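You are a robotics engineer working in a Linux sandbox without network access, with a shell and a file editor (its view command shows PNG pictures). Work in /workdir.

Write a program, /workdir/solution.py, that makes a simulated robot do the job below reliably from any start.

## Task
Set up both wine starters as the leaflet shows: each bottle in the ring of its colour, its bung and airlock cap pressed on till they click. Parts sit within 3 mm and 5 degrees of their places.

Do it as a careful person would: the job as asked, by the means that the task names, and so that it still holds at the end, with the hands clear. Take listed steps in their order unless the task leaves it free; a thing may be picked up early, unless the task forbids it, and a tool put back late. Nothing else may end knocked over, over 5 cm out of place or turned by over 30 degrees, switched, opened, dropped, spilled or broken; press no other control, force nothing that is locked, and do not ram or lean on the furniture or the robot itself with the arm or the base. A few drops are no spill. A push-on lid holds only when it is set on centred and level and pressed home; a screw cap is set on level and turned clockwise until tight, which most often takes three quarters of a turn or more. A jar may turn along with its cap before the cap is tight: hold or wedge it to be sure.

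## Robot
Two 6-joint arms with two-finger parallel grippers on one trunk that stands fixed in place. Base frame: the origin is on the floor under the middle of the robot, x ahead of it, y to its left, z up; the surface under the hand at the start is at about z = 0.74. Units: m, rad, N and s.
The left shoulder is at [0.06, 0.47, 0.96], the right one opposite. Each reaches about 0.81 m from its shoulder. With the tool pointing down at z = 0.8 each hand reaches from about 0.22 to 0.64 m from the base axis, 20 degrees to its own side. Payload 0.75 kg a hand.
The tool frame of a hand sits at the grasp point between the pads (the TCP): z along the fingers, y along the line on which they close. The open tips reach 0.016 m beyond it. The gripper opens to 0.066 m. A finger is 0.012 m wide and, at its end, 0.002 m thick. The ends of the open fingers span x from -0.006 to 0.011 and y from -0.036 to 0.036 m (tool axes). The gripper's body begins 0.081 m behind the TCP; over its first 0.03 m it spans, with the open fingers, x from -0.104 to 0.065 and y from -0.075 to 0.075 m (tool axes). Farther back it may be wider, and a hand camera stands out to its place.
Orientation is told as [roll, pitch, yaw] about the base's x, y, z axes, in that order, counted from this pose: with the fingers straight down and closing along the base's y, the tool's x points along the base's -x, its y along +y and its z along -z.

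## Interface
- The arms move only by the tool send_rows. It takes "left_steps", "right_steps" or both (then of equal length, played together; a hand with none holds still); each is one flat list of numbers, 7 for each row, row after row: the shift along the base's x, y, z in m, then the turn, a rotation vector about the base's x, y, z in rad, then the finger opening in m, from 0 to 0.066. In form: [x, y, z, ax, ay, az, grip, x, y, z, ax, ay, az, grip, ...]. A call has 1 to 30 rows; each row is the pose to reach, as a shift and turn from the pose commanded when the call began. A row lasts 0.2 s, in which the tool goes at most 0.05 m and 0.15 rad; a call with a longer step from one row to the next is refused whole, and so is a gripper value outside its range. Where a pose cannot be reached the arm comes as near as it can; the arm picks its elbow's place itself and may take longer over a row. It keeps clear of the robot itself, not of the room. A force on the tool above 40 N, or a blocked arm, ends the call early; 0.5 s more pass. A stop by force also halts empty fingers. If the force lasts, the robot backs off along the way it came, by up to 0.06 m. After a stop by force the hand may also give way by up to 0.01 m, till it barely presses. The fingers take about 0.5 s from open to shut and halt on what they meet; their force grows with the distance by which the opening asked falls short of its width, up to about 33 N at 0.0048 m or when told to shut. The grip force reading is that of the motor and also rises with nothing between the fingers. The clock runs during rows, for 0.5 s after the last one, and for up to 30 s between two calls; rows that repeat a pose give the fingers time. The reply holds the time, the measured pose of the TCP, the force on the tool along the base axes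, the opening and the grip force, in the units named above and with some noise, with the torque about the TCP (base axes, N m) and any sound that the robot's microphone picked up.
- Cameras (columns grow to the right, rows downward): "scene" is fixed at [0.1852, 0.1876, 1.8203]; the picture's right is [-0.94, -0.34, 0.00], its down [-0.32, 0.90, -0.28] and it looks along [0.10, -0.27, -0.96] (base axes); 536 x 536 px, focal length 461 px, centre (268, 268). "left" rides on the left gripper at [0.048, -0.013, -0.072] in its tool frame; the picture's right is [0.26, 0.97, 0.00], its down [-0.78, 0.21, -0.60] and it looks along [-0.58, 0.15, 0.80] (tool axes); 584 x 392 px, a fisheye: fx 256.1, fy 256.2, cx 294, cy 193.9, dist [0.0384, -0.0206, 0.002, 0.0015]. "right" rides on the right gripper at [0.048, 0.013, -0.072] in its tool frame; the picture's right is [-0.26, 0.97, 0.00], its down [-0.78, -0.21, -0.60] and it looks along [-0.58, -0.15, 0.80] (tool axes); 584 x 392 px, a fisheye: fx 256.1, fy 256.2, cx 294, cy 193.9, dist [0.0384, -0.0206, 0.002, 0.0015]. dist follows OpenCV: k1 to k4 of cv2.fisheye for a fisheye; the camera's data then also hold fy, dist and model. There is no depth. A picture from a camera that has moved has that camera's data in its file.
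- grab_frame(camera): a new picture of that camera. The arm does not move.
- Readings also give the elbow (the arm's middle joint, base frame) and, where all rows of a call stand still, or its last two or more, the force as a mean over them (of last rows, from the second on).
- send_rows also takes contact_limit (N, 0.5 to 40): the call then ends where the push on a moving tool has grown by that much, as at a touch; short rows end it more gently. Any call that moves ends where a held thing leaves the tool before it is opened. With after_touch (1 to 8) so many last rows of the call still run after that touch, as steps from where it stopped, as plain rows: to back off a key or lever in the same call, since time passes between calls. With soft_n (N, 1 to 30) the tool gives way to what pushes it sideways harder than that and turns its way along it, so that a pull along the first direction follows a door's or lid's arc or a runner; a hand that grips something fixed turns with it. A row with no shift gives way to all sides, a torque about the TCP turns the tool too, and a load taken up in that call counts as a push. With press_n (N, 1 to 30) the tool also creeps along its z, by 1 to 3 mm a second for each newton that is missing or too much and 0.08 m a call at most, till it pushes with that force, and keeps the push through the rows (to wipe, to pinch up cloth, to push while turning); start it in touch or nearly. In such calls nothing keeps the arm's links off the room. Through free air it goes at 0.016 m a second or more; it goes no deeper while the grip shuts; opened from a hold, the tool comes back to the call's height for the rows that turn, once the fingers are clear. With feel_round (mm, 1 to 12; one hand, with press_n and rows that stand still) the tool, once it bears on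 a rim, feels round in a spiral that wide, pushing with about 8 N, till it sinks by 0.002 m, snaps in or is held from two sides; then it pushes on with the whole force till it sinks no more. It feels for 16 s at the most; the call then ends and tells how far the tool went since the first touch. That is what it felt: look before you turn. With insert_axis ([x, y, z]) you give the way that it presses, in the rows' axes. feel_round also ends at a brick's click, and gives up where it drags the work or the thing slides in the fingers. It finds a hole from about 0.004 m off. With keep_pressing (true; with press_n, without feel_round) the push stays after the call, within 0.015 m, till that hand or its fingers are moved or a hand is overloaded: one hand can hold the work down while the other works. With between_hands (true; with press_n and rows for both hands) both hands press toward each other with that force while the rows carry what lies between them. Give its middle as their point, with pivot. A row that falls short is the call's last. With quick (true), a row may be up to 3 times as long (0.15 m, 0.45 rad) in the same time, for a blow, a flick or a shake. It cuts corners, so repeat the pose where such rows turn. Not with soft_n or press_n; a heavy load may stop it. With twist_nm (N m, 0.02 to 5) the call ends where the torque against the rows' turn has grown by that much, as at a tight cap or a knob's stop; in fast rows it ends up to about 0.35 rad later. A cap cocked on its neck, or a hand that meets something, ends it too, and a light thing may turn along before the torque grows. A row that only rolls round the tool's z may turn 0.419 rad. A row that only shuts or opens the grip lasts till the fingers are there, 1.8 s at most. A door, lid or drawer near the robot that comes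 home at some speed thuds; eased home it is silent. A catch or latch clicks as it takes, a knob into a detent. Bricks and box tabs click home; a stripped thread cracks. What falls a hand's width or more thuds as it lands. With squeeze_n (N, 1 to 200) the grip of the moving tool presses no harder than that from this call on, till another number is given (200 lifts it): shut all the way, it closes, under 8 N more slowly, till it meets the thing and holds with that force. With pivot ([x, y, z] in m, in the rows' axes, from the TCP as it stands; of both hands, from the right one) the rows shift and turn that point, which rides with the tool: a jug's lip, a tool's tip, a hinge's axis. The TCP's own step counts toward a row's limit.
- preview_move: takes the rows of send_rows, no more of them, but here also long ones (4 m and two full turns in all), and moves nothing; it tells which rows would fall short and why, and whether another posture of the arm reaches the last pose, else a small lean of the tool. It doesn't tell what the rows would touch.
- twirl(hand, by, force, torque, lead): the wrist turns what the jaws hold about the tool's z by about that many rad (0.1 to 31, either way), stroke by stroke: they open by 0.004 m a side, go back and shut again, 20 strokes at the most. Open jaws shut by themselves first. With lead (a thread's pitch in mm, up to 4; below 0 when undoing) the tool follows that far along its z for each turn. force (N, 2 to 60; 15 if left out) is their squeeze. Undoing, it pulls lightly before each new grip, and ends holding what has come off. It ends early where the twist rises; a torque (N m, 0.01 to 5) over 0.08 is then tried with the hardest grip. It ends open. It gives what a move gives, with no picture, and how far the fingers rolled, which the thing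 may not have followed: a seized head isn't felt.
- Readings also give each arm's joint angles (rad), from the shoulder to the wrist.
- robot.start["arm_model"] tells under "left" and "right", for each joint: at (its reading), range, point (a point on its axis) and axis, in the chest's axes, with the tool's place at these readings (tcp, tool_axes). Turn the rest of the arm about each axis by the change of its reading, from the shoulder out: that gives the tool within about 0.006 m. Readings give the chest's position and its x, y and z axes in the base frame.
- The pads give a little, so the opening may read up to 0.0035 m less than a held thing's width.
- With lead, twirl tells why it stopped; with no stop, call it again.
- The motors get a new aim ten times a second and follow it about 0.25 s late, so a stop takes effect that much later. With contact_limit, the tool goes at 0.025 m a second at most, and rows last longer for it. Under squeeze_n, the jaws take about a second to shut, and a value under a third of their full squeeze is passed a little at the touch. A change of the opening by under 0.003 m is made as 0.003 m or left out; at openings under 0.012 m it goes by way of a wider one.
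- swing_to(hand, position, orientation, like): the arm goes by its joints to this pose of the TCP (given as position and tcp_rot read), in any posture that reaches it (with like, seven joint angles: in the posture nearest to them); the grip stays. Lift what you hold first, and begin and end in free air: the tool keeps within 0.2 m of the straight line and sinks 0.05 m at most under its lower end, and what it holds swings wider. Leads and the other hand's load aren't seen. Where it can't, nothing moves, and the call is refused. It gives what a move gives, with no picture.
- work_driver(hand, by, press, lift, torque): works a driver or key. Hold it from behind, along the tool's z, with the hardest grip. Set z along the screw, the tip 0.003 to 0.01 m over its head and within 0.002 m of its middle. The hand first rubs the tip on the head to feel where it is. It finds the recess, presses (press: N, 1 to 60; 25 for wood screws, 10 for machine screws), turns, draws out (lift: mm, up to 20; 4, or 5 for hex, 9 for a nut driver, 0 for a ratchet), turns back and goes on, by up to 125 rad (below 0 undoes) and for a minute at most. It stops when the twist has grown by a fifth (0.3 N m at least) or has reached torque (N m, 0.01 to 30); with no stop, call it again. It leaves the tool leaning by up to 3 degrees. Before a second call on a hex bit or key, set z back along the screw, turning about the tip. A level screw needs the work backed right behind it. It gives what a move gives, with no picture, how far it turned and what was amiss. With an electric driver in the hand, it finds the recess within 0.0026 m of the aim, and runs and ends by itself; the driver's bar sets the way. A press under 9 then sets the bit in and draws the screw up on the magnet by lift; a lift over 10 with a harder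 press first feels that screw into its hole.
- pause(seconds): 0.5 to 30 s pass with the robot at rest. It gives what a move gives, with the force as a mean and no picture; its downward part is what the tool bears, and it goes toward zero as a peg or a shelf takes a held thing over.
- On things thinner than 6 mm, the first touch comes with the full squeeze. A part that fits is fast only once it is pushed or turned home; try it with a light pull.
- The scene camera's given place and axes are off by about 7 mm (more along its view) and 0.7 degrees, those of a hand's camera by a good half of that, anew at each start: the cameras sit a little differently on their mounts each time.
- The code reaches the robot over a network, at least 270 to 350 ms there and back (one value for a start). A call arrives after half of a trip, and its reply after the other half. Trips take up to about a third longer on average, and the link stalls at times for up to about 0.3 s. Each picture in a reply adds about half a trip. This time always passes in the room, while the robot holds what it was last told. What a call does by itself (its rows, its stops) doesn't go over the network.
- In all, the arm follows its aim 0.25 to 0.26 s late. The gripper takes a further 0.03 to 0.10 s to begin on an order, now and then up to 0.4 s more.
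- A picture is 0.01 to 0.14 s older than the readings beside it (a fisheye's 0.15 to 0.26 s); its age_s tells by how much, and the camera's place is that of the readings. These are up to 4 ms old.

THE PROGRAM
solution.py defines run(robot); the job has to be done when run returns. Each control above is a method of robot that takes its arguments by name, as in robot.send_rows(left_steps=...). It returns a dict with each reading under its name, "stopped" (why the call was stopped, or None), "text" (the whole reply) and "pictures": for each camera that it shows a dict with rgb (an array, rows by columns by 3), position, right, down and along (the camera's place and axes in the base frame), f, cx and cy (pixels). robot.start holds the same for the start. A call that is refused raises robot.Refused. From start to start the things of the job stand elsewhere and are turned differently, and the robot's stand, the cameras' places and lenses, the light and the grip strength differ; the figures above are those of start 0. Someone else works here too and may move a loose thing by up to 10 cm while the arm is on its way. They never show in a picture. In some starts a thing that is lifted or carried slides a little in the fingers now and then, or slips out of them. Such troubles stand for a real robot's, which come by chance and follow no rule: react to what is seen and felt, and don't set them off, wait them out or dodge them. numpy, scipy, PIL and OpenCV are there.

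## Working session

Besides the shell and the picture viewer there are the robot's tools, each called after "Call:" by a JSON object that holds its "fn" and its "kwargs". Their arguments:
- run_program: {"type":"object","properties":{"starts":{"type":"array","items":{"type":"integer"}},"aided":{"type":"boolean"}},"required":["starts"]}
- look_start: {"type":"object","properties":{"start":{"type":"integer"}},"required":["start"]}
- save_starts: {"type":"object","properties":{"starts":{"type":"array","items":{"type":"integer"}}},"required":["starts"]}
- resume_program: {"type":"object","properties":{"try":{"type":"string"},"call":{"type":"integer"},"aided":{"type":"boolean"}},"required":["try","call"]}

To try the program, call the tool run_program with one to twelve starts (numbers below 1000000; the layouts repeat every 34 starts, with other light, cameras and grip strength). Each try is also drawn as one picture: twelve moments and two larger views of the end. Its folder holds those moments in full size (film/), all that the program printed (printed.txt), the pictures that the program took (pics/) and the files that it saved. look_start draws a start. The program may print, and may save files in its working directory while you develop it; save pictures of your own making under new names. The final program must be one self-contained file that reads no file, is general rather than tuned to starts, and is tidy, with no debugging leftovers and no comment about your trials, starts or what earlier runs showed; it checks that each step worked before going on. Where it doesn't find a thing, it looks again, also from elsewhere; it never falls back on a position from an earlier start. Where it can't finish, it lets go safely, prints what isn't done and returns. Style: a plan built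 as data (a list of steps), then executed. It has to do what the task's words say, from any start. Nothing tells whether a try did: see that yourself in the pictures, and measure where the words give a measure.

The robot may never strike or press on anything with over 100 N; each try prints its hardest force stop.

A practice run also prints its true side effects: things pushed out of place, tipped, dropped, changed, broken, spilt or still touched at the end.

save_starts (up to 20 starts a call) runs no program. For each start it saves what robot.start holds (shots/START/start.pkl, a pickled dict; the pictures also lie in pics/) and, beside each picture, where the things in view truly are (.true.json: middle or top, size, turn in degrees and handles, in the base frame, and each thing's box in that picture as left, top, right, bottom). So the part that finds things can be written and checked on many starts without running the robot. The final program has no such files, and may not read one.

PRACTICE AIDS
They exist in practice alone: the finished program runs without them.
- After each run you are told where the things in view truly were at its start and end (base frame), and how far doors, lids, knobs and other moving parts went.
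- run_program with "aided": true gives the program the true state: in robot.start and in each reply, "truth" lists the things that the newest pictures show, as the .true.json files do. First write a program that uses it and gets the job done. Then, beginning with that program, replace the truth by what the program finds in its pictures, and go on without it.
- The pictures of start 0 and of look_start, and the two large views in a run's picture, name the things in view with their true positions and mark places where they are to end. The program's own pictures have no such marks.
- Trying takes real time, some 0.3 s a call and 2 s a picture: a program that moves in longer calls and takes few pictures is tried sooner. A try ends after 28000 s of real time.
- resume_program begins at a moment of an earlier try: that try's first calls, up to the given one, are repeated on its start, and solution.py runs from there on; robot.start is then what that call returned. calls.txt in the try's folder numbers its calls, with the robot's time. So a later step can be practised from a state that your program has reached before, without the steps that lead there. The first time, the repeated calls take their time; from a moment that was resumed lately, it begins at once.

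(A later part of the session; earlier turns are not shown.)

```bash
cd /workdir; ls; ls dev runs; wc -l dev/*.py; cat dev/arm1.py
```

```text
dev
pics
runs
shots
solution.py
start0
v
dev:
an1.py
arm1.py
base0.py
cal1.py
cal2.py
cal2_007_start19_left.pkl
cal2_007_start19_right.pkl
cal2_007_start24_left.pkl
cal2_007_start24_right.pkl
cal2_007_start42_left.pkl
cal2_007_start42_right.pkl
cal3.py
cal_007_start19.pkl
cal_007_start24.pkl
cal_007_start42.pkl
dyn1.py
fing.py
kin0.py
load.py
mont.py
vis0.py

runs:
002_start1
004_start12
005_start24
006_start24
007_start19
007_start24
007_start42
008_start19
   25 dev/an1.py
   80 dev/arm1.py
   33 dev/base0.py
   80 dev/cal1.py
   70 dev/cal2.py
   28 dev/cal3.py
   32 dev/dyn1.py
   67 dev/fing.py
   87 dev/kin0.py
   12 dev/load.py
   13 dev/mont.py
   63 dev/vis0.py
  590 total
import numpy as np, pickle, time
from scipy.spatial.transform import Rotation as Rot
np.set_printoptions(precision=1,suppress=True,linewidth=200)
UP=np.array([0,0,1.]); R0=np.diag([-1.,1,-1]); D=np.radians
SH={'left':np.array([.06,.47,.96]),'right':np.array([.06,-.47,.96])}
SG={'left':np.array([-1,1,1,-1,1,-1.]),'right':np.ones(6)}
L1=np.hypot(.3,.06);A1=np.arctan2(.06,.3);L2=.3;L3=.1997
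def Rz(a): c,s=np.cos(a),np.sin(a); return np.array([[c,-s,0],[s,c,0],[0,0,1]])
def Ry(a): c,s=np.cos(a),np.sin(a); return np.array([[c,0,s],[0,1,0],[-s,0,c]])
def rot_of(rpy): return Rot.from_euler('xyz',rpy).as_matrix()@R0
def rpy_of(R): return Rot.from_matrix(R@R0).as_euler('xyz')
def tool(yaw,pitch): return Rz(yaw)@Ry(-pitch)@R0
def chain(h,q):
    A=Rz(q[0]); E=SH[h]+A@Ry(q[1]+A1)@[0,0,L1]; F=A@Ry(q[1]+q[2]); W=E+F[:,2]*L2; G=F@Rz(q[3]); R=G@Ry(q[4])@Rz(q[5])
    return W+R[:,2]*L3,R,np.array([UP,A[:,1],A[:,1],F[:,2],G[:,1],R[:,2]]),np.array([SH[h],SH[h],E,W,W,W])
def fk(h,q): return chain(h,q)[:2]
def jac(h,q,P=None):
    p,R,ax,pt=chain(h,q); return np.c_[np.cross(ax,(p if P is None else P)-pt),ax].T
def ik(h,p,R):
    W=np.array(p)-R[:,2]*L3-SH[h]; r=np.hypot(W[0],W[1]); d=np.linalg.norm(W)
    c=(d*d-L1*L1-L2*L2)/(2*L1*L2)
    if abs(c)>1: return None
    b=np.arccos(c); q1=np.arctan2(W[1],W[0])
    q2=np.arctan2(r,W[2])-np.arctan2(L2*np.sin(b),L1+L2*np.cos(b))-A1; q3=b+A1
    M=(Rz(q1)@Ry(q2+q3)).T@R
    return np.array([q1,q2,q3,np.arctan2(M[1,2],M[0,2]),np.arccos(np.clip(M[2,2],-1,1)),np.arctan2(M[2,1],-M[2,0])])
def heading(h,c): return np.arctan2(c[1]-SH[h][1],c[0]-SH[h][0])
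BAND=np.array([4.5,8,7.5,1.8,1.8,5])*1e-3
LOG=[]
class Arm:
    def __init__(s,robot,h):
        s.r=robot;s.h=h;s.grip=.066;s.bias=np.zeros(6);s.read(robot.start);s.cmd=s.q+s.sag(s.q)
    def sag(s,q):
        p,R,ax,pt=chain(s.h,q); r=np.hypot(*(pt[3]-pt[0])[:2])
        return np.array([0,-.034*r,-.008,0,-.003,0])+s.bias
    def read(s,rep):
        h=s.h; s.p=np.array(rep[h+'_position']); s.R=rot_of(rep[h+'_tcp_rot']); s.q=ik(h,s.p,s.R); s.F=np.array(rep[h+'_force']); s.gap=rep[h+'_finger_gap']; s.rep=rep
    def send(s,qs,tag='move',learn=True,**kw):
        for k in range(0,len(qs),30):
            p0,Ra=fk(s.h,s.cmd); rows=[]; before=s.q
            for q in qs[k:k+30]:
                p,R=fk(s.h,q); rows+=list(p-p0)+list(Rot.from_matrix(R@Ra.T).as_rotvec())+[s.grip]
            rep=s.r.send_rows(**{s.h+'_steps':[float(x) for x in rows]},**kw); s.read(rep); s.cmd=q
            odd={k:v for k,v in rep.items() if not k.startswith(('left_','right_','chest','truth','pictures','text','time_s','stops so')) and 'allow a turn' not in k and v is not None}
            if odd: print('   !!',tag,rep['time_s'],odd)
            if rep['stopped'] or any('reach' in x for x in rep): s.cmd=s.q.copy(); learn=False
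            LOG.append((tag+':'+s.h,dict(rep,cmd=s.cmd,q=s.q)))
        return rep
    def learn(s,before,way):
        e=s.cmd-s.q-s.sag(s.q); moved=(s.q-before)*way>.003
        s.bias+=np.where(moved,e-way*BAND,e-np.clip(e,-BAND,BAND))
    def follow(s,path,hold=2,tag='move',**kw):
        qs=[];way=np.zeros(6);prev=s.q;before=s.q
        for q in path:
            d=q-prev; way=np.where(abs(d)>.0012,np.sign(d),way); prev=np.where(abs(d)>.0012,q,prev); qs.append(q+s.sag(q)+way*BAND)
        before=path[max(0,len(path)-3)] if len(path)>3 else s.q
        rep=s.send(qs+[qs[-1]]*hold,tag,**kw)
        if not rep['stopped']: s.learn(before if len(path)<=3 else s.q-(path[-1]-before),way)
        return rep
    def line(s,p,R,step=.025,**kw):
        rv=Rot.from_matrix(R@s.R.T).as_rotvec(); n=int(max(1,np.ceil(np.linalg.norm(p-s.p)/step),np.ceil(np.linalg.norm(rv)/.08)))
        return s.follow([ik(s.h,s.p+(p-s.p)*i/n,Rot.from_rotvec(rv*i/n).as_matrix()@s.R) for i in range(1,n+1)],**kw)
    def joint(s,p,R,**kw):
        q=ik(s.h,p,R); n=int(max(1,np.ceil(max(abs(q-s.q).max()/.07,abs(q-s.q)[0]/.05,np.linalg.norm(p-s.p)/.025))))
        return s.follow([s.q+(q-s.q)*i/n for i in range(1,n+1)],**kw)
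    def settle(s,p,R,tol=.0005,n=6):
        q=ik(s.h,p,R);errs=[]
        for i in range(n):
            errs.append(np.linalg.norm((s.p-p)*[1,1,.4]))
            if errs[-1]<tol: break
            s.follow([q],tag='settle')
        print('   settle',np.array(errs)*1e3,(s.p-p)*1e3,np.degrees(Rot.from_matrix(s.R@R.T).as_rotvec()))
    def fingers(s,g,**kw):
        s.grip=g; s.send([s.cmd]*3,'grip',**kw)
    def swing(s,p,R):
        q=ik(s.h,p,R)
        rep=s.r.swing_to(hand=s.h,position=[float(x) for x in p],orientation=[float(x) for x in rpy_of(R)],like=[float(x) for x in np.insert(q*SG[s.h],2,0)])
        s.cmd=q;s.read(rep);LOG.append(('swing:'+s.h,dict(rep,cmd=q,q=s.q)))
    def pic(s,tag,cam=None):
        rep=s.r.grab_frame(camera=cam or s.h); LOG.append(('pic:'+tag,dict(rep,state={k:v for k,v in s.rep.items() if k.startswith(('left_','right_'))}))); return rep
```

```bash
cd /workdir; cat dev/vis0.py dev/fing.py dev/load.py dev/mont.py
```

```text
import numpy as np, cv2
from scipy.spatial.transform import Rotation as Rot
UP=np.array([0,0,1.])
def unit(v): v=np.asarray(v,float); return v/np.linalg.norm(v,axis=-1,keepdims=True)
def turn(rv): return Rot.from_rotvec(rv).as_matrix()
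class View:
    def __init__(s,pic):
        s.pic=pic; s.rgb=np.asarray(pic['rgb'],np.float32); s.p=np.array(pic['position'],float)
        s.R=Rot.from_matrix(np.c_[pic['right'],pic['down'],pic['along']]).as_matrix()
        s.f=np.array([pic['f'],pic.get('fy',pic['f'])]); s.c=np.array([pic['cx'],pic['cy']],float); s.k=pic.get('dist')
        s.soft=cv2.GaussianBlur(s.rgb,(0,0),.6)
    def project(s,P,p=None,R=None):
        C=(np.asarray(P)-(s.p if p is None else p))@(s.R if R is None else R)
        if s.k is None: return s.c+s.f*C[...,:2]/C[...,2:]
        rho=np.hypot(C[...,0],C[...,1])+1e-12; t=np.arctan2(rho,C[...,2]); t2=t*t; k=s.k
        return s.c+s.f*C[...,:2]*(t*(1+t2*(k[0]+t2*(k[1]+t2*(k[2]+t2*k[3]))))/rho)[...,None]
    def rays(s,uv):
        m=(np.asarray(uv,float)-s.c)/s.f
        if s.k is None: return unit(np.concatenate([m,np.ones_like(m[...,:1])],-1))@s.R.T
        d=np.linalg.norm(m,axis=-1)+1e-12; t=d.copy(); k=s.k
        for _ in range(8): t2=t*t; t=d/(1+t2*(k[0]+t2*(k[1]+t2*(k[2]+t2*k[3]))))
        return np.concatenate([m*(np.sin(t)/d)[...,None],np.cos(t)[...,None]],-1)@s.R.T
    def onplane(s,uv,z):
        r=s.rays(uv); return s.p+r*((z-s.p[2])/r[...,2])[...,None]
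    def sample(s,img,uv):
        uv=np.asarray(uv,np.float32); return cv2.remap(img,uv[...,0],uv[...,1],cv2.INTER_LINEAR,borderMode=cv2.BORDER_REPLICATE)
    def virtual(s,target,up=UP,half=.03,n=500):
        z=unit(target-s.p); x=unit(np.cross(z,up)); y=np.cross(z,x)
        g=np.linspace(-half,half,n); P=target+g[None,:,None]*x+g[:,None,None]*y
        uv=s.project(P).astype(np.float32)
        return cv2.remap(s.rgb,uv[...,0],uv[...,1],cv2.INTER_CUBIC).clip(0,255).astype(np.uint8)[...,::-1].copy()

def frame(a):
    x=unit(np.cross([0.3,1,0.1] if abs(a[1])<.9 else [1,0,0],a)); return x,np.cross(a,x)
def hidden(X,eye,foot,a,solids):
    """whether the sight line from X to the eye passes through one of the cylinders (z0,z1,r)"""
    d=eye-X; o=X-foot; oz=o@a; dz=d@a; dz=np.where(abs(dz)<1e-9,1e-9,dz); op=o-oz[:,None]*a; dp=d-dz[:,None]*a
    out=np.zeros(len(X),bool); tm=-(op*dp).sum(1)/((dp*dp).sum(1)+1e-12)
    for z0,z1,r in solids:
        ta=(z0+2e-5-oz)/dz; tb=(z1-2e-5-oz)/dz; lo=np.maximum(np.minimum(ta,tb),0); hi=np.minimum(np.maximum(ta,tb),1)
        t=np.clip(tm,lo,hi); out|=(lo<hi)&(np.linalg.norm(op+t[:,None]*dp,axis=1)<r-2e-5)
    return out
def circle(foot,a,z,r,n):
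    x,y=frame(a); t=np.arange(n)*2*np.pi/n; e=np.cos(t)[:,None]*x+np.sin(t)[:,None]*y
    return foot+z*a+r*e,np.cross(a,e),e
def flanks(foot,a,z0,z1,r,eye,n):
    d=eye-foot; d=d-a*(d@a); D=np.linalg.norm(d)
    if D<=r*1.02: return np.zeros((0,3)),np.zeros((0,3)),np.zeros((0,3))
    u=d/D; w=np.cross(a,u); c=r/D; s=np.sqrt(1-c*c); z=z0+(z1-z0)*(np.arange(n)+.5)/n
    e=np.repeat([c*u+s*w,c*u-s*w],n,0)
    return foot+np.tile(z,2)[:,None]*a+r*e,np.tile(a,(2*n,1)),e
def normals(v,X,T,E,**k):
    uv=v.project(X,**k); t=unit(v.project(X+1e-4*T,**k)-uv); n=np.c_[t[:,1],-t[:,0]]
    n*=np.where(((v.project(X+1e-4*E,**k)-uv)*n).sum(1)<0,-1,1)[:,None]
    return uv,n
def peaks(v,uv,n,reach,img=None,sign=0):
    """offset along the normal and strength of the best edge"""
    s=np.arange(-reach-1,reach+1.01,.5); P=v.sample(v.soft if img is None else img,uv[:,None]+s[None,:,None]*n[:,None])
    G=P[:,2:]-P[:,:-2]; s=s[1:-1]
    G=np.linalg.norm(G,axis=2) if G.ndim==3 else (np.abs(G) if np.ndim(sign)==0 and sign==0 else G*np.reshape(sign,(-1,1)))
    top=(G[:,1:-1]>=G[:,:-2])&(G[:,1:-1]>G[:,2:]); W=np.where(top,G[:,1:-1],0)*np.exp(-.5*(s[1:-1]/reach)**2)
    i=W.argmax(1)+1; k=np.arange(len(uv)); a,b,c=G[k,i-1],G[k,i],G[k,i+1]
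    return s[i]+.25*(a-c)/np.minimum(a-2*b+c,-1e-6),np.where(W.max(1)>0,b,0)
import sys; sys.path.insert(0,'/workdir/dev')
from load import *
from vis0 import *
from scipy.optimize import least_squares
def toolview(pic,st,h):
    v=View(pic); p=np.array(st[h+'_position']); R=rot_of(st[h+'_tcp_rot']); v.p=R.T@(v.p-p); v.R=R.T@v.R; return v
P=[p for p in pics('007_start24') if p['tag']=='fingers']
v=toolview(P[0]['pic'],P[0]['state'],'left')
allv=[]
for i in range(34):
    s=pickle.load(open(f'shots/{i}/start.pkl','rb'))
    for h in SH: allv.append((h,toolview(s['pictures'][h],s,h),s[h+'_finger_gap'],i))
NOM={}
for h in SH:
    ps=np.array([w.p for hh,w,_,_ in allv if hh==h]); Rs=Rot.from_matrix([w.R for hh,w,_,_ in allv if hh==h]); NOM[h]=(ps.mean(0),Rs.mean().as_matrix())
    print(h,ps.mean(0)*1e3,ps.std(0)*1e3,np.degrees((Rs*Rs.mean().inv()).as_rotvec().std(0))); print(np.round(NOM[h][1].T,4).tolist())
obs={(.066,-1):[(197,129),(196,153),(110,146.5),(118.7,329)],(.066,1):[(367.4,169),(357.8,188.7),(470,240),(376,329)],(.035,-1):[(237.4,137.4),(235.2,159.6),(110,170.4),(172,329)],(.035,1):[(331.3,159.6),(322,180),(421,221.7),(331.7,329)]}
def ends(m,gap,s):  # A(outer tip), C(outer base), A2, B, D(far base)
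    Q=m.reshape(-1,3).copy(); Q[:,1]=s*(Q[:,1]+gap/2); return Q
def r0(x):
    o=[]
    for (g,s),uv in obs.items():
        Q=ends(x[:15],g,s); p=v.p+x[15:]; ry=v.rays(uv)
        for a,b,ks in((0,1,(0,2)),(2,3,(0,1)),(3,4,(1,3))):
            n=unit(np.cross(Q[a]-p,Q[b]-p)); o+=[n@ry[k]*256 for k in ks]
    return np.r_[o,(x-x0)/np.r_[[.002,.001,1e-4,.01,.01,1e-4,.002,1e-4,1e-4,.002,1e-4,1e-4,.01,.01,1e-4],[.004]*3]]
x0=np.array([.005,.002,.016,.02,.012,-.012,.005,0,.016,-.006,0,.016,-.015,.001,-.025,0,0,0])
x=least_squares(r0,x0,x_scale=.001).x; print(x*1e3)
m=x[:15]
def pts(m,gap):
    X=[];T=[];E=[]
    for s in(-1,1):
        Q=ends(m,gap,s)
        for a,b,n,lo,hi,e in((0,1,12,.1,1,[1,s*.5,.5]),(2,3,6,.2,.8,[0,-s,1]),(3,4,14,.06,1,[-1,-s*.5,0])):
            X.append(Q[a]+(Q[b]-Q[a])*np.linspace(lo,hi,n)[:,None]);T.append(np.tile(unit(Q[b]-Q[a]),(n,1)));E.append(np.tile(unit(e),(n,1)))
    return np.vstack(X),np.vstack(T),np.vstack(E)
cams=[]
for name in['007_start24','007_start19','007_start42']:
    for h in SH:
        Q=[p for p in pics(name) if p['cam']==h]
        vs=[(toolview(p['pic'],p['state'],h),p['state'][h+'_finger_gap']) for p in [p for p in Q if p['tag']=='fingers'][:3]+[p for p in Q if p['tag']=='view'][:3]]
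        cams.append((h,vs,name))
cams+=[(h,[(w,g)],i) for h,w,g,i in allv]
for h,vs,_ in cams:
    for w,g in vs: w.p,w.R=NOM[h]; w.lum=np.log(w.soft.mean(2)+8)
def pose(w,x): return dict(p=w.p+x[:3],R=turn(x[3:])@w.R)
def coarse(vs):
    w,g=vs[0]; X,T,E=pts(m,g); gx=cv2.Sobel(cv2.GaussianBlur(w.lum,(0,0),1.5),cv2.CV_32F,1,0);gy=cv2.Sobel(cv2.GaussianBlur(w.lum,(0,0),1.5),cv2.CV_32F,0,1)
    G=np.stack(np.meshgrid(*[np.arange(-10,10.1,.8)*1e-3]*2,np.arange(-15,15.1,1.5)*1e-3),-1).reshape(-1,3)@w.R.T
    uv,n=normals(w,X,T,E); U=w.project(X[None]-G[:,None]); sc=np.clip(w.sample(gx,U)*n[:,0]+w.sample(gy,U)*n[:,1],-.6,.6).sum(1)
    return np.r_[G[sc.argmax()],0,0,0]
xs=np.array([coarse(vs) for h,vs,_ in cams]); m0=m.copy(); pm=np.array([.003,.003,1e-6,.01,.01,1e-6,.003,1e-5,1e-5,.003,1e-5,1e-5,.01,.01,1e-6])
for reach in(5,4,3,2,2,1.5,1.5):
    N=15+6*len(cams);H=np.zeros((N,N));b=np.zeros(N);rs=[]
    for j,(h,vs,_) in enumerate(cams):
        for w,g in vs:
            X,T,E=pts(m,g); uv,n=normals(w,X,T,E,**pose(w,xs[j])); d,s=peaks(w,uv,n,reach,w.soft.mean(2),1); k=s>3
            J=[((w.project(pts(m+np.eye(15)[i]*1e-6,g)[0],**pose(w,xs[j]))-uv)*n).sum(1)/1e-6 for i in range(15)]+[((w.project(X,**pose(w,xs[j]+np.eye(6)[i]*1e-6))-uv)*n).sum(1)/1e-6 for i in range(6)]
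            J=np.array(J).T; W=k/(1+(d/(reach/3))**2)/.4**2; idx=np.r_[np.arange(15),15+6*j+np.arange(6)]
            H[np.ix_(idx,idx)]+=J.T@(J*W[:,None]); b[idx]+=J.T@(W*d); rs.append(np.median(abs(d[k])))
    pr=np.r_[pm,np.tile([.003,.003,.005,.005,.005,.005],len(cams))]; cur=np.r_[m-m0,xs.ravel()]
    s=np.linalg.solve(H+np.diag(1/pr**2),b-cur/pr**2); m=m+s[:15]; xs+=s[15:].reshape(-1,6); print(reach,np.median(rs),np.max(rs))
print(np.round(m.reshape(-1,3)*1e3,2).tolist())
C=np.sqrt(np.diag(np.linalg.inv(H+np.diag(1/pr**2))))[15:].reshape(-1,6)
for j in range(8): print(cams[j][0],cams[j][2],xs[j,:3]*1e3,np.degrees(xs[j,3:]),'sd',C[j,:3]*1e3)
for h in SH:
    a=np.array([x for x,c in zip(xs,cams) if c[0]==h]); cam=a[:,:3]@NOM[h][1]; print(h,'mean',a[:,:3].mean(0)*1e3,'std cam axes',cam.std(0)*1e3,'max',abs(cam).max(0)*1e3,np.degrees(a[:,3:].std(0)))
import sys; sys.path.insert(0,'/workdir/dev')
from kin0 import *
import cv2
from mont import mont
np.set_printoptions(precision=3,suppress=True,linewidth=200)
def pics(run):
    L=pickle.load(open(f'/workdir/runs/{run}/log.pkl','rb')); out=[]
    for i,(t,r) in enumerate(L):
        if t.startswith('pic'):
            (c,p),=r['pictures'].items(); out.append(dict(i=i,tag=t[4:],cam=c,pic=p,truth=r.get('truth'),state=r.get('state')))
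    return out
def bgr(p): return p['rgb'][:,:,::-1].copy()
import sys,cv2,numpy as np
def mont(files,out,cols=3,scale=1.0):
    ims=[]
    for f in files:
        im=cv2.imread(f) if isinstance(f,str) else f
        if isinstance(f,str): cv2.putText(im,f.split('/')[-1][:-4],(4,14),0,.5,(0,255,255),1)
        if scale!=1: im=cv2.resize(im,None,fx=scale,fy=scale,interpolation=cv2.INTER_CUBIC if scale>1 else cv2.INTER_AREA)
        ims.append(im)
    H=max(i.shape[0] for i in ims);W=max(i.shape[1] for i in ims)
    ims=[cv2.copyMakeBorder(i,0,H-i.shape[0],0,W-i.shape[1],0) for i in ims]
    while len(ims)%cols: ims.append(np.zeros_like(ims[0]))
    cv2.imwrite(out,np.vstack([np.hstack(ims[j:j+cols]) for j in range(0,len(ims),cols)]))
if __name__=='__main__': mont(sys.argv[4:],sys.argv[1],int(sys.argv[2]),float(sys.argv[3]))
```

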